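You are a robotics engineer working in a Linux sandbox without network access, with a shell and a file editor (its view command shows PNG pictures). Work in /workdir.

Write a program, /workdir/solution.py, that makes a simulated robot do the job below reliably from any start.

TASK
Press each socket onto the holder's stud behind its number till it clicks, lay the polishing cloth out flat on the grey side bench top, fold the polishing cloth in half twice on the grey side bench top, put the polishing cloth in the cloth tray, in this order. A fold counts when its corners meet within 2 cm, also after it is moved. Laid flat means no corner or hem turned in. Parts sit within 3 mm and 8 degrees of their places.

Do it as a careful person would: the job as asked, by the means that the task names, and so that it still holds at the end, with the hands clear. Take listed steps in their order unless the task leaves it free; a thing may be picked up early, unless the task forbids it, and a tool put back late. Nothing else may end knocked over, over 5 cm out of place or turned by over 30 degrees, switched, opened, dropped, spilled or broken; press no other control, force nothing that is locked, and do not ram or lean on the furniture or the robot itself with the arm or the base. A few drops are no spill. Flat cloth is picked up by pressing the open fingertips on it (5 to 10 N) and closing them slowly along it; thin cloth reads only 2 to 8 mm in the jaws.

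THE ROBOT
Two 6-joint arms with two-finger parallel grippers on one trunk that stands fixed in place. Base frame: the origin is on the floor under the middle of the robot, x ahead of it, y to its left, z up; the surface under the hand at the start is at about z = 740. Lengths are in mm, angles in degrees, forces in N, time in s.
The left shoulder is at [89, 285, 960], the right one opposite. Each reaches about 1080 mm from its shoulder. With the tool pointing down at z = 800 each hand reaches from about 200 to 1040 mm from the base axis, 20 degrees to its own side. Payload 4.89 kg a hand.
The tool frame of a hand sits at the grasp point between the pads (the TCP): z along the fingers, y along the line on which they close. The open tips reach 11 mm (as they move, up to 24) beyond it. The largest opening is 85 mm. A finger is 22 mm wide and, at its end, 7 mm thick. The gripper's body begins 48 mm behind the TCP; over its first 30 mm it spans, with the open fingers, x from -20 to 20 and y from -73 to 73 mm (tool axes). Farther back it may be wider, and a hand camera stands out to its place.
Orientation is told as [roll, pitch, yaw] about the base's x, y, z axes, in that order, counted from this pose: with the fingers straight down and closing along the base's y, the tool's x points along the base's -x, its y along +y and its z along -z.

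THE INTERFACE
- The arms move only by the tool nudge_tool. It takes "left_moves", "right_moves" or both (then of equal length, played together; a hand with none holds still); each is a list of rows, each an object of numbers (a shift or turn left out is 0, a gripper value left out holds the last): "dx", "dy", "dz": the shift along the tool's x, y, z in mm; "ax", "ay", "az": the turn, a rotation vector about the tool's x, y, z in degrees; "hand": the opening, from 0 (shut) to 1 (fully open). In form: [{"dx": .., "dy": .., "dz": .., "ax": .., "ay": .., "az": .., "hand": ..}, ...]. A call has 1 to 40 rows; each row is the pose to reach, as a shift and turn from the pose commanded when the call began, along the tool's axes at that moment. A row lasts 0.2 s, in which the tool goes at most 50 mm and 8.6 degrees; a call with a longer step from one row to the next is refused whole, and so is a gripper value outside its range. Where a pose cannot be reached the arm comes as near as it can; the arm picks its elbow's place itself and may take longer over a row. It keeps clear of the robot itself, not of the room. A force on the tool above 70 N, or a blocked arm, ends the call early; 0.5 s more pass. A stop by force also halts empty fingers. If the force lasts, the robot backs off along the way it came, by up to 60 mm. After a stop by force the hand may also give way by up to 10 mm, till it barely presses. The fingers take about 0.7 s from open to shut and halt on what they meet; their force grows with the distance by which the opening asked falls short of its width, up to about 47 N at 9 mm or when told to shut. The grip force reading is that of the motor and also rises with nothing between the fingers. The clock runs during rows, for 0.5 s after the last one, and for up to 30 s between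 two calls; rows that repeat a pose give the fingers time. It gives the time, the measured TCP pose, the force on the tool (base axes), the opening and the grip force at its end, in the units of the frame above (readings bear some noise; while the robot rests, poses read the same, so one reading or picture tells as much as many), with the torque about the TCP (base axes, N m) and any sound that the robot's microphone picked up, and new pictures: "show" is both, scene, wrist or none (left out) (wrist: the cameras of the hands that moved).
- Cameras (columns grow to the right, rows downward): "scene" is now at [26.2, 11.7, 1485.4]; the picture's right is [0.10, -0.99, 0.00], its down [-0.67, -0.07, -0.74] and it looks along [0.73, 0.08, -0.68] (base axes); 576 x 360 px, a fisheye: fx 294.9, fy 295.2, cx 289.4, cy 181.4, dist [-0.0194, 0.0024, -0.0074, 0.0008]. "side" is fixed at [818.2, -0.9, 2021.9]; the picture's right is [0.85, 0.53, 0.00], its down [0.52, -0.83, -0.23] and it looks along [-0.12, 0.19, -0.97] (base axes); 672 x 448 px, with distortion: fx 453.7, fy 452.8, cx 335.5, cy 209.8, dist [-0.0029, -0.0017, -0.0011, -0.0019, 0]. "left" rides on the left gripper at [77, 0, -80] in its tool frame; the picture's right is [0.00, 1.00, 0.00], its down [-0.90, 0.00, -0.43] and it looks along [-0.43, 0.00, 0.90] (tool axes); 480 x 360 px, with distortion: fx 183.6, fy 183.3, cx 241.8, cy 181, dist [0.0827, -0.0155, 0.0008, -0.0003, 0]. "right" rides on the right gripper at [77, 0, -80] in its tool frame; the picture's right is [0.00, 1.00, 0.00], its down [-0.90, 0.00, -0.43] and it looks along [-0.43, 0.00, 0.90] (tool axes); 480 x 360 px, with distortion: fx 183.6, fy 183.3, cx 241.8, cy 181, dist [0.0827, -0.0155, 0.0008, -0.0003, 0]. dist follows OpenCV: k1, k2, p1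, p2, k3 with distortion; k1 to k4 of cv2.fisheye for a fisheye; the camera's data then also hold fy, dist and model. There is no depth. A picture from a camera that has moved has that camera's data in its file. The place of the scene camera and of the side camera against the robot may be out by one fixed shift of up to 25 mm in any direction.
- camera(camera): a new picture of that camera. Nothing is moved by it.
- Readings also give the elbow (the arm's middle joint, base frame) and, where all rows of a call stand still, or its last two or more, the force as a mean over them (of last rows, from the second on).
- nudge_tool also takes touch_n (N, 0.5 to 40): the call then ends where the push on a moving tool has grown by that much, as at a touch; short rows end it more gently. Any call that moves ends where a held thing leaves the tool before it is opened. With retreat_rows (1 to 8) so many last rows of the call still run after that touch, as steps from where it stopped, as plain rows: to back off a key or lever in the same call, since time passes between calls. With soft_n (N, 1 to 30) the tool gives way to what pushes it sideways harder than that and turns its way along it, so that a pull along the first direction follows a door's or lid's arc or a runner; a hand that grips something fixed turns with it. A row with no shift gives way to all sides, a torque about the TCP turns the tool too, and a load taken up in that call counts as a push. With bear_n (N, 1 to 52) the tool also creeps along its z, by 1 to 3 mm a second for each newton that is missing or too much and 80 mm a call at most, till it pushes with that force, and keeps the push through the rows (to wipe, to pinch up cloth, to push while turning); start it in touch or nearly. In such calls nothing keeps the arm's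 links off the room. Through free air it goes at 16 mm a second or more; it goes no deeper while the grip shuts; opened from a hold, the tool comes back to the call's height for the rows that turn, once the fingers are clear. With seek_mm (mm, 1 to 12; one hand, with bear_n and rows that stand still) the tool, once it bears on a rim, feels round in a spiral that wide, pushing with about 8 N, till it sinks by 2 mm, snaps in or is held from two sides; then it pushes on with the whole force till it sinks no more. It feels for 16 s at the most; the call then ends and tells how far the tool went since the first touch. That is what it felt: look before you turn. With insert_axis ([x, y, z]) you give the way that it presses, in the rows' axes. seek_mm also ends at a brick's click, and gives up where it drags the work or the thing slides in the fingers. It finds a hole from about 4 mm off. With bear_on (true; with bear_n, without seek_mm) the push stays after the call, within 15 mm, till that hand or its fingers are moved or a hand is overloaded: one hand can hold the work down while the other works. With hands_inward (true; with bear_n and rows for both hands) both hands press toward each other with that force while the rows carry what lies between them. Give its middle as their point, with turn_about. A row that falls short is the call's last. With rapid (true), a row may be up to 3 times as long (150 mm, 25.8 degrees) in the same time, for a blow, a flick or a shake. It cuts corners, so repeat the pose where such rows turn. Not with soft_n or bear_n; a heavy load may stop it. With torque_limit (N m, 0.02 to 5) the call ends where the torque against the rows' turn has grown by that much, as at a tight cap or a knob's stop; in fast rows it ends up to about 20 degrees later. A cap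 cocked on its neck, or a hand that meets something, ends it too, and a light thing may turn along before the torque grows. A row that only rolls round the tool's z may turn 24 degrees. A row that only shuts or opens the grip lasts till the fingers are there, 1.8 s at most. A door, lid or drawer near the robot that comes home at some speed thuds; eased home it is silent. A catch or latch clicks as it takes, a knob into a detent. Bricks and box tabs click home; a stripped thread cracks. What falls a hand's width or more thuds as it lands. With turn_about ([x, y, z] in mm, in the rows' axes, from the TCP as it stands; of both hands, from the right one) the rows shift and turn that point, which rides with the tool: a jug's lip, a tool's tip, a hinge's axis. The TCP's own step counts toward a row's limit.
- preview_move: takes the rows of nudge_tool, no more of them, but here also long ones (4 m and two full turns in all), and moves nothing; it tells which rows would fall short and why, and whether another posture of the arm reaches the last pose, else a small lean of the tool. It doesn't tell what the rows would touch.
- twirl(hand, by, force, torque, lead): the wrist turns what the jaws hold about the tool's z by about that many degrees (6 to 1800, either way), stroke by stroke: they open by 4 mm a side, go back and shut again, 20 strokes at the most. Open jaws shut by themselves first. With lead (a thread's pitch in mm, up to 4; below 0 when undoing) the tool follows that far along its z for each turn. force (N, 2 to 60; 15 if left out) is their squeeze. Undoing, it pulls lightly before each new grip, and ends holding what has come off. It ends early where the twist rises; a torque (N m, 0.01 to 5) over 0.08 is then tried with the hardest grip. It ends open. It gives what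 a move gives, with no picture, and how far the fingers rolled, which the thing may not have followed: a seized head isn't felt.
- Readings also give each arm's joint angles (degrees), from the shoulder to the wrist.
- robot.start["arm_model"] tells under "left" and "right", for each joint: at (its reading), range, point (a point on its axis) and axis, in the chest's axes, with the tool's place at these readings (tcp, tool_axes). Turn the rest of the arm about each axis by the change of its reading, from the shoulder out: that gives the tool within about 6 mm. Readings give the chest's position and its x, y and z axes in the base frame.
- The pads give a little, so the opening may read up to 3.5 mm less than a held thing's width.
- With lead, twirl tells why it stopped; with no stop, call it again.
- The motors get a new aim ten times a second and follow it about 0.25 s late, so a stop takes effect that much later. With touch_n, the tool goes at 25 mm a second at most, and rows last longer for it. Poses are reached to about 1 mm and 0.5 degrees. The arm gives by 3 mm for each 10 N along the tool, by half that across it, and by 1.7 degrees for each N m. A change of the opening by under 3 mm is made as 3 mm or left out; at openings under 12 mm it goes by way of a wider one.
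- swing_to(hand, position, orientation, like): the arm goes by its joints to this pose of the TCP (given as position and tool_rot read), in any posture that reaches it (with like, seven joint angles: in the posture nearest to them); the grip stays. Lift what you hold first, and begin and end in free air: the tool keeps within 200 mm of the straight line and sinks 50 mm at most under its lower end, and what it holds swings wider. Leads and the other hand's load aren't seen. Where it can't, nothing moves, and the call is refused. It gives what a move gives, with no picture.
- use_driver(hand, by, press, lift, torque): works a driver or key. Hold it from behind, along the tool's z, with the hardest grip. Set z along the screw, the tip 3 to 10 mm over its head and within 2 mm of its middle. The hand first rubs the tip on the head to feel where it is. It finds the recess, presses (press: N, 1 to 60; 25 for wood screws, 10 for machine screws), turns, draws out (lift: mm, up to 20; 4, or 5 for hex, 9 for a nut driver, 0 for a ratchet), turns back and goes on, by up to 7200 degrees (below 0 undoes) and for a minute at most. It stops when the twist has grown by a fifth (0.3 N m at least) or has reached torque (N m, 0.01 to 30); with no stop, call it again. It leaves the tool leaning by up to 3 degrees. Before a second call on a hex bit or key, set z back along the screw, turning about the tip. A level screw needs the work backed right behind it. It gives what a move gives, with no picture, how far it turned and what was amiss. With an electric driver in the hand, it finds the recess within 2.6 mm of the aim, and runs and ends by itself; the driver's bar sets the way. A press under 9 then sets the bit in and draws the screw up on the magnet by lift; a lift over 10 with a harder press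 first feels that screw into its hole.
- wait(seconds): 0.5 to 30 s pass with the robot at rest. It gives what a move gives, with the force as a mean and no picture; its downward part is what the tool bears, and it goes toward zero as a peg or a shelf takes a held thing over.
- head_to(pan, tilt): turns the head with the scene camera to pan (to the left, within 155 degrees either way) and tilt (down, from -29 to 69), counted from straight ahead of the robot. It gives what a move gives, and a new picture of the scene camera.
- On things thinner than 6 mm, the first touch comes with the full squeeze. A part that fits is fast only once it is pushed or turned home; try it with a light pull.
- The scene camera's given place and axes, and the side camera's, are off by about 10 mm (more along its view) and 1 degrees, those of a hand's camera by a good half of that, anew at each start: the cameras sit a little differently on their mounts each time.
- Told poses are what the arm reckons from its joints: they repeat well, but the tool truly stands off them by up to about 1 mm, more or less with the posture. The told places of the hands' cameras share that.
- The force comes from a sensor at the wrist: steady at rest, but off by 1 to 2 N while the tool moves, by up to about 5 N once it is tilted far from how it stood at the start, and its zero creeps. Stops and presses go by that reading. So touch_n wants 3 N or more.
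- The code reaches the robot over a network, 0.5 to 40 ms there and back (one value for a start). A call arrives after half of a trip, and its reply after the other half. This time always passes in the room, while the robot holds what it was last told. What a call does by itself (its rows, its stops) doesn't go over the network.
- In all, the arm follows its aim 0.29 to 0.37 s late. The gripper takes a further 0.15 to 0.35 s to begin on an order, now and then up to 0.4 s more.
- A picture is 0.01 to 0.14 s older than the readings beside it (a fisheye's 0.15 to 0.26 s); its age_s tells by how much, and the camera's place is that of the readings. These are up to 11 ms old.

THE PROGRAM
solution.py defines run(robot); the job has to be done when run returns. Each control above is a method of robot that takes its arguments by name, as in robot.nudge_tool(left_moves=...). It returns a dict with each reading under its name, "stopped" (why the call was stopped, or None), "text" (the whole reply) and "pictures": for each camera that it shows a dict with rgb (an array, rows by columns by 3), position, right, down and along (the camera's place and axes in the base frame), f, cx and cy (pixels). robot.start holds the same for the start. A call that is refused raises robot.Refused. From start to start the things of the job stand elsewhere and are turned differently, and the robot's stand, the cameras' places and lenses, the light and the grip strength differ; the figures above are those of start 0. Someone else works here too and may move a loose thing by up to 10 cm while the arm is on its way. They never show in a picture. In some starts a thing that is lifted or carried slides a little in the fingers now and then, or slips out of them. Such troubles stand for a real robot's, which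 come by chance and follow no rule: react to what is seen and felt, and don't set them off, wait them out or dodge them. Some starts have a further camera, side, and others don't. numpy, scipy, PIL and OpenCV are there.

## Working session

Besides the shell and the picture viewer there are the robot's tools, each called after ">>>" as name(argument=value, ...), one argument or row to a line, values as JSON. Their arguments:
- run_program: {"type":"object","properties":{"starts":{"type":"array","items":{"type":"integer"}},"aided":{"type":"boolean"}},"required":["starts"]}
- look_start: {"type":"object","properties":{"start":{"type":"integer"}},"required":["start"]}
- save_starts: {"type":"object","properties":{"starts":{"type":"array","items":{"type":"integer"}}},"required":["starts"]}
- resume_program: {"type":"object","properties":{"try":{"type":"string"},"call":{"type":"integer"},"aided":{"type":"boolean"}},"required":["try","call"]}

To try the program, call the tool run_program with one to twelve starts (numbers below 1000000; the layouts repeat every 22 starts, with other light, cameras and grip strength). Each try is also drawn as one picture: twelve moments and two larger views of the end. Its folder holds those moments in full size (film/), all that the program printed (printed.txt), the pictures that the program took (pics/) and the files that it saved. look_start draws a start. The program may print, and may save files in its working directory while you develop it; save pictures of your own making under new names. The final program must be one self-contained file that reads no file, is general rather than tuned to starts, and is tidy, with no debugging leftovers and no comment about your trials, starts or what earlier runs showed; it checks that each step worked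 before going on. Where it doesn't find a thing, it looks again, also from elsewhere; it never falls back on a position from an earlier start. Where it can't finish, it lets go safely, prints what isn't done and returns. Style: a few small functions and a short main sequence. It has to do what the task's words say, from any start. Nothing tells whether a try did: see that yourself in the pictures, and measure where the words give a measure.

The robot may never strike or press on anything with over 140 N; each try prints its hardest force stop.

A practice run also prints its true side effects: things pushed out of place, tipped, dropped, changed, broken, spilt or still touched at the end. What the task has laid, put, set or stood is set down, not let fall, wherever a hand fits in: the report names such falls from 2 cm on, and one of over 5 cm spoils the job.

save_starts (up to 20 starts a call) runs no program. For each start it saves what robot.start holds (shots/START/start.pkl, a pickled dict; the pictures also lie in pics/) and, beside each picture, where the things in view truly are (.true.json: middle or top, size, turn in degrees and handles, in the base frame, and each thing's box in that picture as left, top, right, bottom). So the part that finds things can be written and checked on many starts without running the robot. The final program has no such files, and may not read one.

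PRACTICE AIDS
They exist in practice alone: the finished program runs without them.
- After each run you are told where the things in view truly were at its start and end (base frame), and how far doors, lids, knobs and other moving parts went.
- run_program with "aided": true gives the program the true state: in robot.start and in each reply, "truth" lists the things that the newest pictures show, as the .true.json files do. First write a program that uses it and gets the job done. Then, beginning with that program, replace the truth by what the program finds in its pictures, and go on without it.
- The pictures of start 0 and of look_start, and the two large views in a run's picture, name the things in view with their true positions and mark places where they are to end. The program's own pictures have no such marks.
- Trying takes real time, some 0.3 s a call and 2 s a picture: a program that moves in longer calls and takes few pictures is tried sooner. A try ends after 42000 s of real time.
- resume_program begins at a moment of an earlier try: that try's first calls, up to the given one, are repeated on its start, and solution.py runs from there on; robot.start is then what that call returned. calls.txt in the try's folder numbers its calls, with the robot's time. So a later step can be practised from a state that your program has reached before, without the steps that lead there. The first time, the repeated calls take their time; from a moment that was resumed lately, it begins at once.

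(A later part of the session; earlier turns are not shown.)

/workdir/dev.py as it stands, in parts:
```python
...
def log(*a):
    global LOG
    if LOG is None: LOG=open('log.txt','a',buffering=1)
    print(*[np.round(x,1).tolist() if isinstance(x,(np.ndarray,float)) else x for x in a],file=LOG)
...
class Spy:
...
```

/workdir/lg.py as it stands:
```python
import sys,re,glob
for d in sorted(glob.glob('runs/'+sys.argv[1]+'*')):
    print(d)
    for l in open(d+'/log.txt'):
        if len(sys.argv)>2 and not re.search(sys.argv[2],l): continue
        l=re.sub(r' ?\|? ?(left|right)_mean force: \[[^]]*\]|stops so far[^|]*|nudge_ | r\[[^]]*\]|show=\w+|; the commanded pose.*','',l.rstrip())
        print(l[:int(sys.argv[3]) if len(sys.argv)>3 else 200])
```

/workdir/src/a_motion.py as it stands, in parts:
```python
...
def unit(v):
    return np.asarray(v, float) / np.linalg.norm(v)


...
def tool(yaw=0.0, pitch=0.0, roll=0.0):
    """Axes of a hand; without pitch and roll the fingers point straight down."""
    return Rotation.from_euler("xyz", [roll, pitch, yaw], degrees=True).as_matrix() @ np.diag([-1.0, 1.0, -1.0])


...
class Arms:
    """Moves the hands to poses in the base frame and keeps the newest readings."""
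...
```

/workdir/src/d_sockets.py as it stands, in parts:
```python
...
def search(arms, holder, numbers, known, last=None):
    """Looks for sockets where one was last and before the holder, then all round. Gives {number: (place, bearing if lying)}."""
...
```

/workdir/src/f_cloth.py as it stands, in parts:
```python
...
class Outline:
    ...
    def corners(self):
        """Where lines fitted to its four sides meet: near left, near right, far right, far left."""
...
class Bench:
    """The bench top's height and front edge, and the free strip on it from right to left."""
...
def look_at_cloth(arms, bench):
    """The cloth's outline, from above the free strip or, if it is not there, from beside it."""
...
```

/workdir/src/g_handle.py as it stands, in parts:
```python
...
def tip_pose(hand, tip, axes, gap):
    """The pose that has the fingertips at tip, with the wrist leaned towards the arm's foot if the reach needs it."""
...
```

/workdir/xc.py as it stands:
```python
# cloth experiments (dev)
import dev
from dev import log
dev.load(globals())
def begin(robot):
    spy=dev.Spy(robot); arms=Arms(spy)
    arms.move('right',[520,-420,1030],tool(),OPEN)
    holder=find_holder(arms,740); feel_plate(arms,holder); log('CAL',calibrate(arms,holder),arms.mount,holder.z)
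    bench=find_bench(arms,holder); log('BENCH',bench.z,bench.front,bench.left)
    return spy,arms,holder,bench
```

>>> run_program(
  starts=[0,1,2,6,12,13,15],
  aided=true,
)

```text
start 0: the program ran to its end; ended at 154 s after 73 calls; force stops 0; side effects: sk tray was pushed out of place; picture: runs/037_start0/film.png
truly, at the start (base frame, mm): ten millimetre socket middle [620.0, 449.0, 763.0], turned -90.0 degrees; eleven millimetre socket middle [680.0, 425.0, 763.0], turned -53.0 degrees; twelve millimetre socket middle [620.0, 303.0, 763.0], turned -16.0 degrees; thirteen millimetre socket middle [680.0, 328.0, 763.0], turned 21.0 degrees; fourteen millimetre socket middle [680.0, 522.0, 763.0], turned 58.0 degrees; fifteen millimetre socket middle [620.0, 352.0, 763.0], turned 95.0 degrees; seventeen millimetre socket middle [680.0, 376.0, 763.0], turned 132.0 degrees; nineteen millimetre socket middle [620.0, 400.0, 763.0], turned 169.0 degrees; twenty-one millimetre socket middle [680.0, 473.0, 763.0], turned -154.0 degrees; twenty-two millimetre socket middle [620.0, 497.0, 763.0], turned -117.0 degrees; twenty-four millimetre socket middle [680.0, 279.0, 763.0], turned -80.0 degrees; polishing cloth middle [750.0, 10.0, 762.0], its own corners [[759.0, 138.0, 741.0], [739.0, 18.0, 741.0], [696.0, -113.0, 747.0], [755.0, -94.0, 783.0]], 19% lying open; grey side bench top top [863.0, 95.0, 740.0], turned -90.0 degrees; cloth tray inside top [719.0, -251.0, 744.0], turned -113.0 degrees; cloth tray middle [719.0, -251.0, 757.0], turned -113.0 degrees; draining pan middle [650.0, 400.0, 746.0], turned -90.0 degrees
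truly, at the end (base frame, mm): ten millimetre socket middle [620.0, 449.0, 763.0], turned -90.0 degrees; eleven millimetre socket middle [680.0, 425.0, 763.0], turned -53.0 degrees; twelve millimetre socket middle [620.0, 303.0, 763.0], turned -16.0 degrees; thirteen millimetre socket middle [680.0, 328.0, 763.0], turned 21.0 degrees; fourteen millimetre socket middle [680.0, 522.0, 763.0], turned 58.0 degrees; fifteen millimetre socket middle [620.0, 352.0, 763.0], turned 95.0 degrees; seventeen millimetre socket middle [680.0, 376.0, 763.0], turned 132.0 degrees; nineteen millimetre socket middle [620.0, 400.0, 763.0], turned 169.0 degrees; twenty-one millimetre socket middle [680.0, 473.0, 763.0], turned -154.0 degrees; twenty-two millimetre socket middle [620.0, 497.0, 763.0], turned -117.0 degrees; twenty-four millimetre socket middle [680.0, 279.0, 763.0], turned -80.0 degrees; polishing cloth middle [727.0, 23.0, 741.0], its own corners [[885.0, 199.0, 753.0], [889.0, -135.0, 757.0], [565.0, -154.0, 743.0], [560.0, 183.0, 746.0]], 100% lying open; grey side bench top top [863.0, 95.0, 740.0], turned -90.0 degrees; cloth tray inside top [719.0, -339.0, 744.0], turned -114.0 degrees; cloth tray middle [719.0, -339.0, 757.0], turned -114.0 degrees

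start 1: the program ran to its end; ended at 190 s after 87 calls; force stops 0; side effects: sk tray was pushed out of place; picture: runs/037_start1/film.png
truly, at the start (base frame, mm): ten millimetre socket middle [670.0, 499.0, 763.0], turned -90.0 degrees; eleven millimetre socket middle [730.0, 475.0, 763.0], turned -53.0 degrees; twelve millimetre socket middle [670.0, 353.0, 763.0], turned -16.0 degrees; thirteen millimetre socket middle [748.0, 382.0, 755.0], turned 107.0 degrees; fourteen millimetre socket middle [730.0, 572.0, 763.0], turned 58.0 degrees; fifteen millimetre socket middle [670.0, 402.0, 763.0], turned 95.0 degrees; seventeen millimetre socket middle [730.0, 426.0, 763.0], turned 132.0 degrees; nineteen millimetre socket middle [670.0, 450.0, 763.0], turned 169.0 degrees; twenty-one millimetre socket middle [730.0, 523.0, 763.0], turned -154.0 degrees; twenty-two millimetre socket middle [670.0, 547.0, 763.0], turned -117.0 degrees; twenty-four millimetre socket middle [730.0, 329.0, 763.0], turned -80.0 degrees; polishing cloth middle [800.0, 58.0, 760.0], its own corners [[809.0, 188.0, 741.0], [790.0, 68.0, 741.0], [742.0, -65.0, 741.0], [789.0, -46.0, 752.0]], 20% lying open; grey side bench top top [913.0, 145.0, 740.0], turned -90.0 degrees; cloth tray inside top [772.0, -231.0, 744.0], turned -77.0 degrees; cloth tray middle [772.0, -231.0, 757.0], turned -77.0 degrees; draining pan middle [700.0, 450.0, 746.0], turned -90.0 degrees
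truly, at the end (base frame, mm): ten millimetre socket middle [670.0, 499.0, 763.0], turned -90.0 degrees; eleven millimetre socket middle [730.0, 475.0, 763.0], turned -53.0 degrees; twelve millimetre socket middle [670.0, 353.0, 763.0], turned -16.0 degrees; thirteen millimetre socket middle [748.0, 382.0, 755.0], turned 107.0 degrees; fourteen millimetre socket middle [730.0, 572.0, 763.0], turned 58.0 degrees; fifteen millimetre socket middle [670.0, 402.0, 763.0], turned 95.0 degrees; seventeen millimetre socket middle [730.0, 426.0, 763.0], turned 132.0 degrees; nineteen millimetre socket middle [670.0, 450.0, 763.0], turned 169.0 degrees; twenty-one millimetre socket middle [730.0, 523.0, 763.0], turned -154.0 degrees; twenty-two millimetre socket middle [670.0, 547.0, 763.0], turned -117.0 degrees; twenty-four millimetre socket middle [730.0, 329.0, 763.0], turned -80.0 degrees; polishing cloth middle [772.0, 65.0, 741.0], its own corners [[936.0, 237.0, 749.0], [602.0, 228.0, 741.0], [608.0, -105.0, 741.0], [937.0, -95.0, 754.0]], 100% lying open; grey side bench top top [913.0, 145.0, 740.0], turned -90.0 degrees; cloth tray inside top [772.0, -288.0, 744.0], turned -77.0 degrees; cloth tray middle [772.0, -288.0, 757.0], turned -77.0 degrees

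start 2: the program ran to its end; ended at 195 s after 87 calls; force stops 0; side effects: sk tray was pushed out of place; picture: runs/037_start2/film.png
truly, at the start (base frame, mm): ten millimetre socket middle [620.0, 499.0, 763.0], turned -90.0 degrees; eleven millimetre socket middle [680.0, 475.0, 763.0], turned -53.0 degrees; twelve millimetre socket middle [620.0, 353.0, 763.0], turned -16.0 degrees; thirteen millimetre socket middle [680.0, 378.0, 763.0], turned 21.0 degrees; fourteen millimetre socket middle [680.0, 572.0, 763.0], turned 58.0 degrees; fifteen millimetre socket middle [620.0, 402.0, 763.0], turned 95.0 degrees; seventeen millimetre socket middle [680.0, 426.0, 763.0], turned 132.0 degrees; nineteen millimetre socket middle [620.0, 450.0, 763.0], turned 169.0 degrees; twenty-one millimetre socket middle [680.0, 523.0, 763.0], turned -154.0 degrees; twenty-two millimetre socket middle [620.0, 547.0, 763.0], turned -117.0 degrees; twenty-four millimetre socket middle [680.0, 329.0, 763.0], turned -80.0 degrees; polishing cloth middle [742.0, 70.0, 763.0], its own corners [[759.0, 188.0, 741.0], [739.0, 68.0, 741.0], [687.0, -33.0, 779.0], [702.0, 130.0, 750.0]], 20% lying open; grey side bench top top [863.0, 145.0, 740.0], turned -90.0 degrees; cloth tray inside top [733.0, -155.0, 744.0], turned -94.0 degrees; cloth tray middle [733.0, -155.0, 757.0], turned -94.0 degrees; draining pan middle [650.0, 450.0, 746.0], turned -90.0 degrees
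truly, at the end (base frame, mm): ten millimetre socket middle [620.0, 499.0, 763.0], turned -90.0 degrees; eleven millimetre socket middle [680.0, 475.0, 763.0], turned -53.0 degrees; twelve millimetre socket middle [620.0, 353.0, 763.0], turned -16.0 degrees; thirteen millimetre socket middle [680.0, 378.0, 763.0], turned 21.0 degrees; fourteen millimetre socket middle [680.0, 572.0, 763.0], turned 58.0 degrees; fifteen millimetre socket middle [620.0, 402.0, 763.0], turned 95.0 degrees; seventeen millimetre socket middle [680.0, 426.0, 763.0], turned 132.0 degrees; nineteen millimetre socket middle [620.0, 450.0, 763.0], turned 169.0 degrees; twenty-one millimetre socket middle [680.0, 523.0, 763.0], turned -154.0 degrees; twenty-two millimetre socket middle [620.0, 547.0, 763.0], turned -117.0 degrees; twenty-four millimetre socket middle [680.0, 329.0, 763.0], turned -80.0 degrees; polishing cloth middle [725.0, 74.0, 741.0], its own corners [[559.0, 241.0, 741.0], [560.0, -94.0, 741.0], [891.0, -94.0, 754.0], [888.0, 240.0, 751.0]], 98% lying open; grey side bench top top [863.0, 145.0, 740.0], turned -90.0 degrees; cloth tray inside top [732.0, -278.0, 744.0], turned -94.0 degrees; cloth tray middle [732.0, -278.0, 757.0], turned -94.0 degrees

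start 6: the program ran to its end; ended at 235 s after 103 calls; force stops 0; side effects: sk tray was pushed out of place; picture: runs/037_start6/film.png
truly, at the start (base frame, mm): ten millimetre socket middle [570.0, 399.0, 763.0], turned -90.0 degrees; eleven millimetre socket middle [630.0, 375.0, 763.0], turned -53.0 degrees; twelve millimetre socket middle [570.0, 254.0, 763.0], turned -16.0 degrees; thirteen millimetre socket middle [630.0, 278.0, 763.0], turned 21.0 degrees; fourteen millimetre socket middle [630.0, 472.0, 763.0], turned 58.0 degrees; fifteen millimetre socket middle [570.0, 302.0, 763.0], turned 95.0 degrees; seventeen millimetre socket middle [630.0, 326.0, 763.0], turned 132.0 degrees; nineteen millimetre socket middle [570.0, 351.0, 763.0], turned 169.0 degrees; twenty-one millimetre socket middle [630.0, 423.0, 763.0], turned -154.0 degrees; twenty-two millimetre socket middle [570.0, 448.0, 763.0], turned -117.0 degrees; twenty-four millimetre socket middle [630.0, 229.0, 763.0], turned -80.0 degrees; polishing cloth middle [693.0, -36.0, 763.0], its own corners [[709.0, 88.0, 741.0], [689.0, -32.0, 741.0], [650.0, -165.0, 751.0], [619.0, -71.0, 773.0]], 18% lying open; grey side bench top top [813.0, 45.0, 740.0], turned -90.0 degrees; cloth tray inside top [679.0, -283.0, 744.0], turned -65.0 degrees; cloth tray middle [679.0, -283.0, 757.0], turned -65.0 degrees; draining pan middle [600.0, 350.0, 746.0], turned -90.0 degrees
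truly, at the end (base frame, mm): ten millimetre socket middle [570.0, 399.0, 763.0], turned -90.0 degrees; eleven millimetre socket middle [630.0, 375.0, 763.0], turned -53.0 degrees; twelve millimetre socket middle [570.0, 254.0, 763.0], turned -16.0 degrees; thirteen millimetre socket middle [630.0, 278.0, 763.0], turned 21.0 degrees; fourteen millimetre socket middle [630.0, 472.0, 763.0], turned 58.0 degrees; fifteen millimetre socket middle [570.0, 302.0, 763.0], turned 95.0 degrees; seventeen millimetre socket middle [630.0, 326.0, 763.0], turned 132.0 degrees; nineteen millimetre socket middle [570.0, 351.0, 763.0], turned 169.0 degrees; twenty-one millimetre socket middle [630.0, 423.0, 763.0], turned -154.0 degrees; twenty-two millimetre socket middle [570.0, 448.0, 763.0], turned -117.0 degrees; twenty-four millimetre socket middle [630.0, 229.0, 763.0], turned -80.0 degrees; polishing cloth middle [679.0, -10.0, 742.0], its own corners [[837.0, -182.0, 755.0], [508.0, -171.0, 750.0], [517.0, 161.0, 741.0], [842.0, 152.0, 757.0]], 99% lying open; grey side bench top top [813.0, 45.0, 740.0], turned -90.0 degrees; cloth tray inside top [676.0, -380.0, 744.0], turned -65.0 degrees; cloth tray middle [676.0, -380.0, 757.0], turned -65.0 degrees

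start 12: the program ran to its end; ended at 244 s after 112 calls; force stops 0; side effects: sk tray was pushed out of place; picture: runs/037_start12/film.png
truly, at the start (base frame, mm): ten millimetre socket middle [620.0, 399.0, 763.0], turned -90.0 degrees; eleven millimetre socket middle [680.0, 375.0, 763.0], turned -53.0 degrees; twelve millimetre socket middle [620.0, 253.0, 763.0], turned -16.0 degrees; thirteen millimetre socket middle [680.0, 278.0, 763.0], turned 21.0 degrees; fourteen millimetre socket middle [680.0, 472.0, 763.0], turned 58.0 degrees; fifteen millimetre socket middle [620.0, 302.0, 763.0], turned 95.0 degrees; seventeen millimetre socket middle [680.0, 326.0, 763.0], turned 132.0 degrees; nineteen millimetre socket middle [620.0, 350.0, 763.0], turned 169.0 degrees; twenty-one millimetre socket middle [680.0, 423.0, 763.0], turned -154.0 degrees; twenty-two millimetre socket middle [620.0, 447.0, 763.0], turned -117.0 degrees; twenty-four millimetre socket middle [680.0, 229.0, 763.0], turned -80.0 degrees; polishing cloth middle [759.0, -40.0, 765.0], its own corners [[755.0, 91.0, 741.0], [740.0, -32.0, 741.0], [697.0, -152.0, 745.0], [843.0, -76.0, 741.0]], 23% lying open; grey side bench top top [863.0, 45.0, 740.0], turned -90.0 degrees; cloth tray inside top [726.0, -227.0, 744.0], turned -92.0 degrees; draining pan middle [650.0, 350.0, 746.0], turned -90.0 degrees; cloth tray middle [726.0, -227.0, 757.0], turned -92.0 degrees
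truly, at the end (base frame, mm): ten millimetre socket middle [620.0, 399.0, 763.0], turned -90.0 degrees; eleven millimetre socket middle [680.0, 375.0, 763.0], turned -53.0 degrees; twelve millimetre socket middle [620.0, 253.0, 763.0], turned -16.0 degrees; thirteen millimetre socket middle [680.0, 278.0, 763.0], turned 21.0 degrees; fourteen millimetre socket middle [680.0, 472.0, 763.0], turned 58.0 degrees; fifteen millimetre socket middle [620.0, 302.0, 763.0], turned 95.0 degrees; seventeen millimetre socket middle [680.0, 326.0, 763.0], turned 132.0 degrees; nineteen millimetre socket middle [620.0, 350.0, 763.0], turned 169.0 degrees; twenty-one millimetre socket middle [680.0, 423.0, 763.0], turned -154.0 degrees; twenty-two millimetre socket middle [620.0, 447.0, 763.0], turned -117.0 degrees; twenty-four millimetre socket middle [680.0, 229.0, 763.0], turned -80.0 degrees; polishing cloth middle [719.0, -26.0, 742.0], its own corners [[552.0, 146.0, 744.0], [877.0, 136.0, 756.0], [871.0, -197.0, 758.0], [554.0, -186.0, 751.0]], 98% lying open; grey side bench top top [863.0, 45.0, 740.0], turned -90.0 degrees; cloth tray inside top [726.0, -384.0, 744.0], turned -92.0 degrees; cloth tray middle [726.0, -384.0, 757.0], turned -92.0 degrees

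start 13: the program ran to its end; ended at 178 s after 87 calls; force stops 0; side effects: sk tray was pushed out of place; picture: runs/037_start13/film.png
truly, at the start (base frame, mm): ten millimetre socket middle [620.0, 399.0, 763.0], turned -90.0 degrees; eleven millimetre socket middle [680.0, 375.0, 763.0], turned -53.0 degrees; twelve millimetre socket middle [620.0, 253.0, 763.0], turned -16.0 degrees; thirteen millimetre socket middle [680.0, 278.0, 763.0], turned 21.0 degrees; fourteen millimetre socket middle [680.0, 472.0, 763.0], turned 58.0 degrees; fifteen millimetre socket middle [620.0, 302.0, 763.0], turned 95.0 degrees; seventeen millimetre socket middle [680.0, 326.0, 763.0], turned 132.0 degrees; nineteen millimetre socket middle [620.0, 350.0, 763.0], turned 169.0 degrees; twenty-one millimetre socket middle [680.0, 423.0, 763.0], turned -154.0 degrees; twenty-two millimetre socket middle [620.0, 447.0, 763.0], turned -117.0 degrees; twenty-four millimetre socket middle [680.0, 229.0, 763.0], turned -80.0 degrees; polishing cloth middle [742.0, -32.0, 763.0], its own corners [[759.0, 88.0, 741.0], [738.0, -32.0, 741.0], [693.0, -145.0, 769.0], [685.0, 11.0, 774.0]], 20% lying open; grey side bench top top [863.0, 45.0, 740.0], turned -90.0 degrees; cloth tray inside top [705.0, -267.0, 744.0], turned -100.0 degrees; cloth tray middle [705.0, -267.0, 757.0], turned -100.0 degrees; draining pan middle [650.0, 350.0, 746.0], turned -90.0 degrees
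truly, at the end (base frame, mm): ten millimetre socket middle [620.0, 399.0, 763.0], turned -90.0 degrees; eleven millimetre socket middle [680.0, 375.0, 763.0], turned -53.0 degrees; twelve millimetre socket middle [620.0, 253.0, 763.0], turned -16.0 degrees; thirteen millimetre socket middle [680.0, 278.0, 763.0], turned 21.0 degrees; fourteen millimetre socket middle [680.0, 472.0, 763.0], turned 58.0 degrees; fifteen millimetre socket middle [620.0, 302.0, 763.0], turned 95.0 degrees; seventeen millimetre socket middle [680.0, 326.0, 763.0], turned 132.0 degrees; nineteen millimetre socket middle [620.0, 350.0, 763.0], turned 169.0 degrees; twenty-one millimetre socket middle [680.0, 423.0, 763.0], turned -154.0 degrees; twenty-two millimetre socket middle [620.0, 447.0, 763.0], turned -117.0 degrees; twenty-four millimetre socket middle [680.0, 229.0, 763.0], turned -80.0 degrees; polishing cloth middle [726.0, -15.0, 741.0], its own corners [[564.0, 157.0, 741.0], [555.0, -176.0, 741.0], [889.0, -188.0, 746.0], [891.0, 145.0, 754.0]], 100% lying open; grey side bench top top [863.0, 45.0, 740.0], turned -90.0 degrees; cloth tray inside top [706.0, -381.0, 744.0], turned -100.0 degrees; cloth tray middle [706.0, -381.0, 757.0], turned -100.0 degrees

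start 15: the program ran to its end; ended at 205 s after 97 calls; force stops 0; side effects: sk tray was pushed out of place; picture: runs/037_start15/film.png
truly, at the start (base frame, mm): ten millimetre socket middle [520.0, 399.0, 763.0], turned -90.0 degrees; eleven millimetre socket middle [580.0, 375.0, 763.0], turned -53.0 degrees; twelve millimetre socket middle [520.0, 254.0, 763.0], turned -16.0 degrees; thirteen millimetre socket middle [580.0, 278.0, 763.0], turned 21.0 degrees; fourteen millimetre socket middle [580.0, 472.0, 763.0], turned 58.0 degrees; fifteen millimetre socket middle [520.0, 302.0, 763.0], turned 95.0 degrees; seventeen millimetre socket middle [580.0, 326.0, 763.0], turned 132.0 degrees; nineteen millimetre socket middle [520.0, 351.0, 763.0], turned 169.0 degrees; twenty-one millimetre socket middle [580.0, 423.0, 763.0], turned -154.0 degrees; twenty-two millimetre socket middle [520.0, 448.0, 763.0], turned -117.0 degrees; twenty-four millimetre socket middle [580.0, 229.0, 763.0], turned -80.0 degrees; polishing cloth middle [650.0, -42.0, 760.0], its own corners [[659.0, 88.0, 741.0], [640.0, -32.0, 741.0], [592.0, -165.0, 741.0], [639.0, -146.0, 752.0]], 20% lying open; grey side bench top top [763.0, 45.0, 740.0], turned -90.0 degrees; cloth tray inside top [574.0, -338.0, 744.0], turned -86.0 degrees; draining pan middle [550.0, 350.0, 746.0], turned -90.0 degrees; cloth tray middle [574.0, -338.0, 757.0], turned -86.0 degrees
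truly, at the end (base frame, mm): ten millimetre socket middle [520.0, 399.0, 763.0], turned -90.0 degrees; eleven millimetre socket middle [580.0, 375.0, 763.0], turned -53.0 degrees; twelve millimetre socket middle [520.0, 254.0, 763.0], turned -16.0 degrees; thirteen millimetre socket middle [580.0, 278.0, 763.0], turned 21.0 degrees; fourteen millimetre socket middle [580.0, 472.0, 763.0], turned 58.0 degrees; fifteen millimetre socket middle [520.0, 302.0, 763.0], turned 95.0 degrees; seventeen millimetre socket middle [580.0, 326.0, 763.0], turned 132.0 degrees; nineteen millimetre socket middle [520.0, 351.0, 763.0], turned 169.0 degrees; twenty-one millimetre socket middle [580.0, 423.0, 763.0], turned -154.0 degrees; twenty-two millimetre socket middle [520.0, 448.0, 763.0], turned -117.0 degrees; twenty-four millimetre socket middle [580.0, 229.0, 763.0], turned -80.0 degrees; polishing cloth middle [625.0, -36.0, 741.0], its own corners [[793.0, -203.0, 741.0], [785.0, 125.0, 755.0], [460.0, 131.0, 744.0], [458.0, -199.0, 741.0]], 98% lying open; grey side bench top top [763.0, 45.0, 740.0], turned -90.0 degrees; cloth tray inside top [574.0, -389.0, 744.0], turned -86.0 degrees; cloth tray middle [574.0, -389.0, 757.0], turned -86.0 degrees
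```

```bash
cd /workdir && python3 cl.py 037 && python3 lg.py 037 'CHOSEN|SPAN|MISSED|TROUBLE|FLAT' 130
```

```text
runs/037_start0
CHOSEN left [750.0, 124.0] sq0.94 c0@17 right [682.0, -96.0] sq0.98 c2@20 worth 3.46
SPAN 354.2 [2.3, 2.3]
CHOSEN left [859.0, 215.0] sq0.99 c0@19 right [633.0, 27.0] sq0.78 c1@22 worth 4.18
SPAN 308.3 [2.3, 2.3]
FLAT
runs/037_start1
CHOSEN left [799.0, 178.0] sq0.92 c0@14 right [738.0, -48.0] sq1.00 c2@18 worth 3.55
SPAN 353.2 [2.1, 4.8]
CHOSEN left [691.0, 67.0] sq0.80 c1@21 right [919.0, -109.0] sq0.79 c2@25 worth 3.94
SPAN 299.4 [2.7, 2.7]
CHOSEN left [625.0, 202.0] sq0.93 c0@18 right [675.0, -92.0] sq0.78 c3@25 worth 4.27
SPAN 307.4 [8.1, 2.4]
FLAT
runs/037_start12
CHOSEN left [745.0, 78.0] sq0.75 c0@15 right [690.0, -191.0] sq0.96 c2@21 worth 4.07
MISSED [2.4, 0.0]
CHOSEN left [722.0, 36.0] sq0.99 c0@60 right [678.0, -184.0] sq0.95 c2@23 worth 3.38
MISSED [2.8, 0.0]
CHOSEN left [744.0, 89.0] sq0.99 c0@21 right [662.0, -179.0] sq0.95 c2@23 worth 3.64
MISSED [2.0, 0.0]
CHOSEN left [747.0, 88.0] sq0.67 c0@21 right [647.0, -171.0] sq0.95 c2@22 worth 3.27
MISSED [2.0, 0.0]
CHOSEN left [741.0, 94.0] sq0.39 c0@18 right [813.0, -139.0] sq0.83 c3@22 worth 2.45
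SPAN 286.8 [2.4, 2.4]
CHOSEN left [575.0, 110.0] sq0.83 c1@22 right [571.0, -188.0] sq0.98 c2@23 worth 4.39
SPAN 305.3 [2.4, 2.4]
FLAT
runs/037_start13
CHOSEN left [748.0, 77.0] sq0.94 c0@15 right [676.0, -142.0] sq0.86 c2@23 worth 3.35
SPAN 355.5 [2.8, 2.5]
CHOSEN left [873.0, 146.0] sq0.82 c0@19 right [628.0, 3.0] sq0.75 c1@21 worth 3.86
SPAN 289.3 [3.6, 2.5]
CHOSEN left [637.0, 160.0] sq0.82 c3@22 right [577.0, -131.0] sq0.97 c2@22 worth 4.33
SPAN 303.4 [2.5, 2.5]
FLAT
runs/037_start15
CHOSEN left [648.0, 75.0] sq0.94 c0@17 right [588.0, -151.0] sq1.00 c2@14 worth 3.57
SPAN 352.9 [2.3, 4.9]
CHOSEN left [540.0, -40.0] sq0.82 c1@21 right [764.0, -216.0] sq0.97 c2@18 worth 4.11
SPAN 304.6 [2.7, 3.0]
CHOSEN left [481.0, 83.0] sq0.87 c0@20 right [571.0, -190.0] sq0.83 c3@22 worth 4.17
MISSED [2.3, 0.0]
CHOSEN left [760.0, 135.0] sq0.95 c1@17 right [483.0, 84.0] sq0.96 c0@23 worth 4.12
SPAN 283.9 [2.3, 2.3]
FLAT
runs/037_start2
CHOSEN left [748.0, 177.0] sq0.89 c0@16 right [678.0, -39.0] sq0.84 c2@22 worth 3.22
SPAN 353.9 [2.4, 4.5]
CHOSEN left [873.0, 242.0] sq0.76 c0@19 right [643.0, 63.0] sq0.78 c1@21 worth 3.93
SPAN 296.3 [2.4, 2.4]
CHOSEN left [615.0, 244.0] sq0.85 c3@22 right [578.0, -52.0] sq0.97 c2@22 worth 4.39
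SPAN 306.1 [2.4, 2.4]
FLAT
runs/037_start6
CHOSEN left [697.0, 75.0] sq0.92 c0@18 right [635.0, -146.0] sq0.93 c2@23 worth 3.39
SPAN 353.1 [2.6, 3.3]
CHOSEN left [653.0, 55.0] sq0.80 c1@21 right [856.0, -181.0] sq0.76 c2@84 worth 3.91
SPAN 349.8 [2.3, 2.3]
CHOSEN left [818.0, 160.0] sq0.79 c1@24 right [566.0, 34.0] sq0.95 c0@20 worth 4.00
SPAN 280.2 [4.0, 2.3]
CHOSEN left [519.0, -134.0] sq0.94 c3@21 right [823.0, -154.0] sq1.00 c0@18 worth 4.25
SPAN 307.5 [2.3, 2.3]
FLAT
```

View /workdir/pics/a.png

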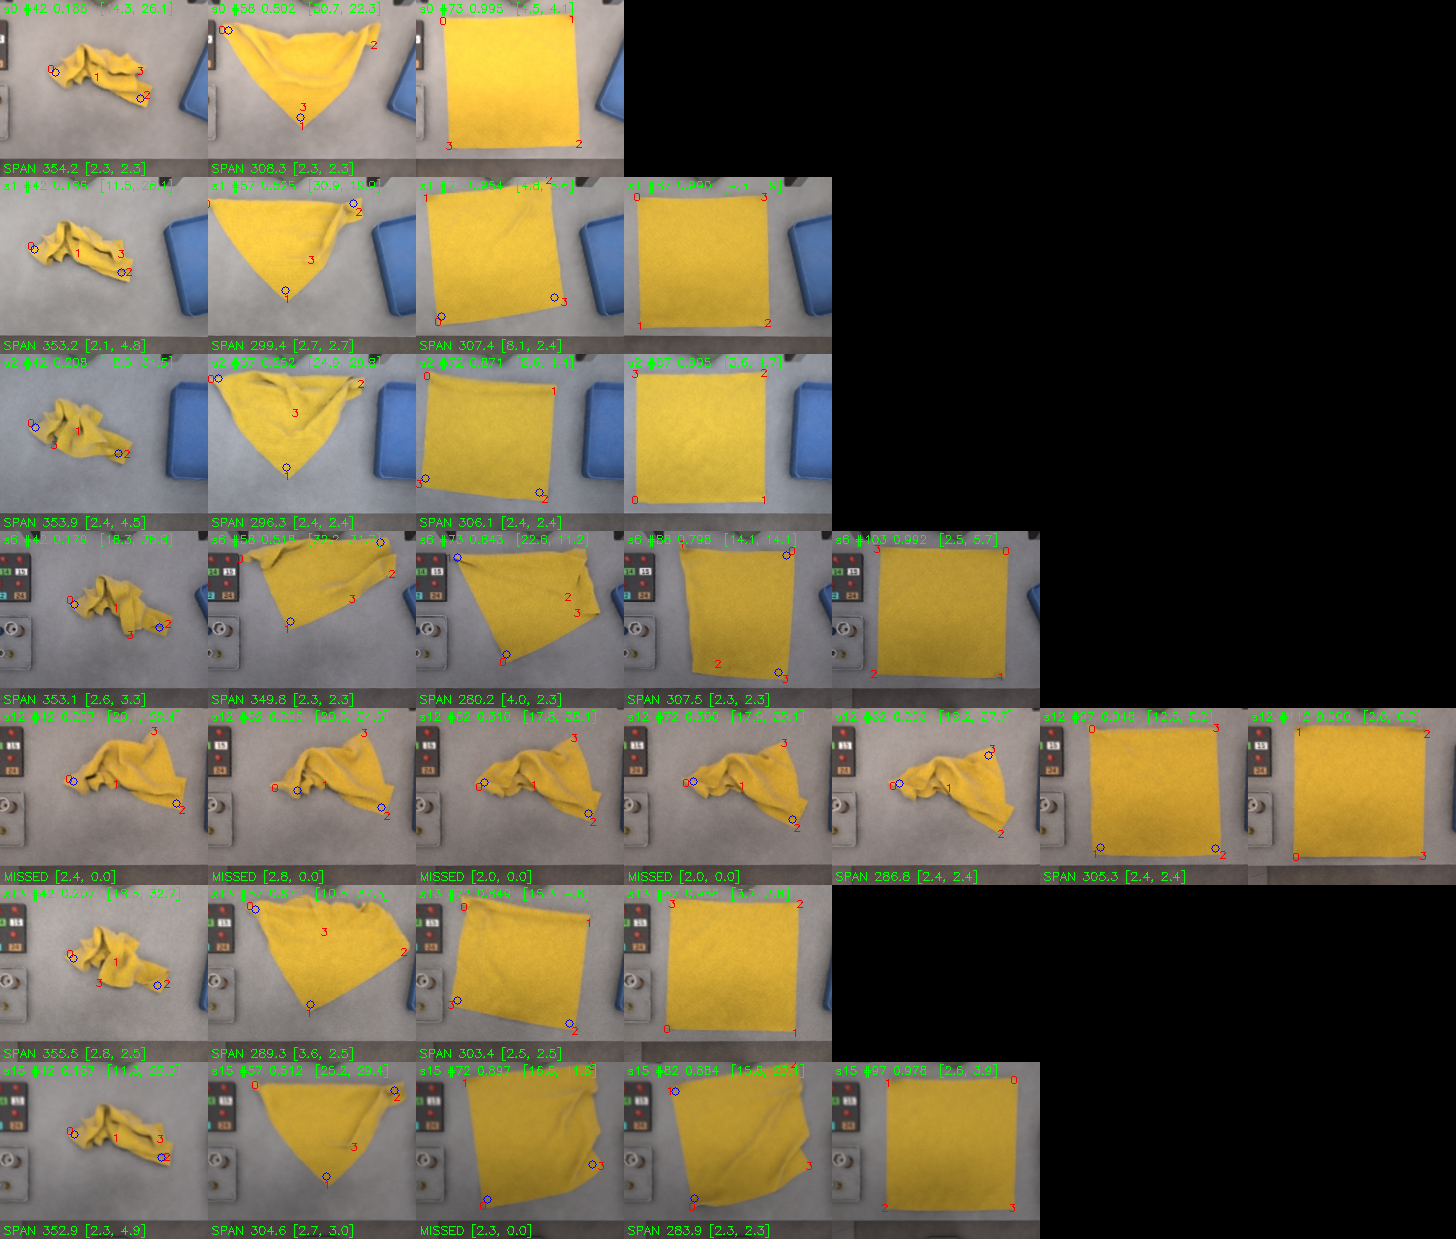

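```bash
cd /workdir && tail -3 runs/037_start0/calls.txt; grep -h 'BENCH\|STRIP\|CAL' runs/037_start0/log.txt; python3 - <<'E'
s=open('/workdir/xc.py').read()
s+='''
def cached(robot,run):
    import re,glob
    L=open(glob.glob('/workdir/runs/'+run)[0]+'/log.txt').read().split('\\n')
    spy=dev.Spy(robot); arms=Arms(spy)
    g=lambda k:[l for l in L if l.startswith(k)][0]
    arms.mount=np.array(eval(re.search(r'\\[.*\\]',g('CAL')).group(0)))
    z,f,l=map(float,g('BENCH').split()[1:]); bench=Bench(z,f,l,float(g('STRIP').split()[1]))
    log(g('CAL')); log(g('BENCH')); log(g('STRIP'))
    return spy,arms,bench
'''
s=s.replace("arms.mount,holder.z)","str(np.round(arms.mount,3).tolist()),holder.z)")
open('/workdir/xc.py','w').write(s)
E
cat > solution.py <<'E'
import sys; sys.path.insert(0,'/workdir')
from xc import *
def run(robot):
    spy,arms,bench=cached(robot,'037_start0')
    o=look_at_cloth(arms,bench)
    for hold,n in ((2,8),(25,8),(10,25)):
        c=o.corners(); m=o.middle
        W={'left':c[3],'right':c[2]}
        def P(s,h): return {k:tip_pose(k,at(p+unit(p-m)*s,bench.z+h),tool(-45*SIDES[k]),0) for k,p in W.items()}
        arms.go([P(-55,100),P(-55,7)],step=25)
        arms.go([P(-12,6)],step=10)
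        arms.go([dict.fromkeys(W,(None,None,0))],hold=hold+3,bear_n=n,show='wrist')
        arms.go([P(-12,100)],step=25)
        o=look_at_cloth(arms,bench)
E
```

```text
71 150.4 s nudge_tool
72 153.7 s nudge_tool
73 153.7 s camera
CAL True [4.2, 2.1, 5.6, 0.1, -0.2, -0.1] 752.8
BENCH 740.8 530.1 248.9
STRIP -186.6 248.9
```

>>> resume_program(
  try="037_start0",
  call=72,
  aided=true,
)

```text
start 0: the program ran to its end; ended at 206 s after 24 calls; force stops 0; side effects: sk tray was pushed out of place; picture: runs/038_start0/film.png
truly, at the start (base frame, mm): ten millimetre socket middle [620.0, 449.0, 763.0], turned -90.0 degrees; eleven millimetre socket middle [680.0, 425.0, 763.0], turned -53.0 degrees; twelve millimetre socket middle [620.0, 303.0, 763.0], turned -16.0 degrees; thirteen millimetre socket middle [680.0, 328.0, 763.0], turned 21.0 degrees; fourteen millimetre socket middle [680.0, 522.0, 763.0], turned 58.0 degrees; fifteen millimetre socket middle [620.0, 352.0, 763.0], turned 95.0 degrees; seventeen millimetre socket middle [680.0, 376.0, 763.0], turned 132.0 degrees; nineteen millimetre socket middle [620.0, 400.0, 763.0], turned 169.0 degrees; twenty-one millimetre socket middle [680.0, 473.0, 763.0], turned -154.0 degrees; twenty-two millimetre socket middle [620.0, 497.0, 763.0], turned -117.0 degrees; twenty-four millimetre socket middle [680.0, 279.0, 763.0], turned -80.0 degrees; polishing cloth middle [750.0, 10.0, 762.0], its own corners [[759.0, 138.0, 741.0], [739.0, 18.0, 741.0], [696.0, -113.0, 747.0], [755.0, -94.0, 783.0]], 19% lying open; grey side bench top top [863.0, 95.0, 740.0], turned -90.0 degrees; cloth tray inside top [719.0, -251.0, 744.0], turned -113.0 degrees; cloth tray middle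 [719.0, -251.0, 757.0], turned -113.0 degrees; draining pan middle [650.0, 400.0, 746.0], turned -90.0 degrees
truly, at the end (base frame, mm): ten millimetre socket middle [620.0, 449.0, 763.0], turned -90.0 degrees; eleven millimetre socket middle [680.0, 425.0, 763.0], turned -53.0 degrees; twelve millimetre socket middle [620.0, 303.0, 763.0], turned -16.0 degrees; thirteen millimetre socket middle [680.0, 328.0, 763.0], turned 21.0 degrees; fourteen millimetre socket middle [680.0, 522.0, 763.0], turned 58.0 degrees; fifteen millimetre socket middle [620.0, 352.0, 763.0], turned 95.0 degrees; seventeen millimetre socket middle [680.0, 376.0, 763.0], turned 132.0 degrees; nineteen millimetre socket middle [620.0, 400.0, 763.0], turned 169.0 degrees; twenty-one millimetre socket middle [680.0, 473.0, 763.0], turned -154.0 degrees; twenty-two millimetre socket middle [620.0, 497.0, 763.0], turned -117.0 degrees; twenty-four millimetre socket middle [680.0, 279.0, 763.0], turned -80.0 degrees; polishing cloth middle [746.0, 17.0, 741.0], its own corners [[905.0, 196.0, 748.0], [916.0, -142.0, 753.0], [586.0, -161.0, 743.0], [577.0, 174.0, 746.0]], 100% lying open; grey side bench top top [863.0, 95.0, 740.0], turned -90.0 degrees; cloth tray inside top [719.0, -339.0, 744.0], turned -114.0 degrees; cloth tray middle [719.0, -339.0, 757.0], turned -114.0 degrees
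```

```bash
cd /workdir && python3 lg.py 038 'CLOTH|OUTL|bear' 200
```

```text
runs/038_start0
    CLOTH [[885, 199, 753], [889, -135, 757], [565, -154, 743], [560, 183, 746]] 1.0 757.0
OUTLINE 3 area 0.994 [[556.0, 181.6], [563.4, -153.3], [900.9, -135.4], [886.7, 196.1]] sides [335.0, 337.9, 331.8, 331.0] flaws [4.3, 3.7]
#6  t=163.6 (12s) L[879.6,188.6,765.4] F[-2.5,0.7,8.4] g0.0/38 R[893.3,-128.8,765.3] F[-1.3,-0.4,8.4] g0.0/34 bear_n=8 
    CLOTH [[890, 199, 740], [901, -136, 740], [565, -154, 743], [560, 183, 746]] 1.0 746.0
    CLOTH [[887, 199, 750], [895, -136, 754], [565, -154, 743], [560, 183, 746]] 1.0 754.0
OUTLINE 10 area 0.994 [[556.0, 181.4], [563.7, -153.5], [901.0, -135.2], [886.3, 196.4]] sides [335.0, 337.8, 332.0, 330.6] flaws [5.2, 3.9]
#13  t=182.9 (32s) L[878.4,187.7,765.4] F[-2.6,-0.4,8.6] g0.0/27 R[891.5,-127.3,765.5] F[-2.4,-0.3,8.1] g0.0/37 bear_n=8 
    CLOTH [[900, 200, 741], [911, -138, 745], [576, -156, 743], [567, 178, 746]] 1.0 746.0
    CLOTH [[896, 199, 749], [906, -138, 753], [576, -156, 743], [567, 178, 746]] 1.0 753.0
OUTLINE 17 area 1.000 [[561.3, 176.0], [574.3, -155.9], [911.6, -136.7], [895.4, 197.0]] sides [332.1, 337.8, 334.1, 334.8] flaws [4.4, 4.5]
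#20  t=199.1 (27s) L[887.5,187.6,765.3] F[-5.9,0.2,25.0] g0.0/30 R[902.9,-128.1,765.1] F[-6.3,-1.1,25.9] g0.0/37 bear_n=25 
    CLOTH [[907, 196, 740], [923, -142, 745], [586, -161, 743], [577, 174, 746]] 1.0 746.0
    CLOTH [[905, 196, 748], [916, -142, 753], [586, -161, 743], [577, 174, 746]] 1.0 753.0
OUTLINE 24 area 1.000 [[572.3, 172.5], [584.2, -160.6], [922.4, -140.7], [904.4, 193.4]] sides [333.3, 338.8, 334.6, 332.7] flaws [3.6, 3.9]
```

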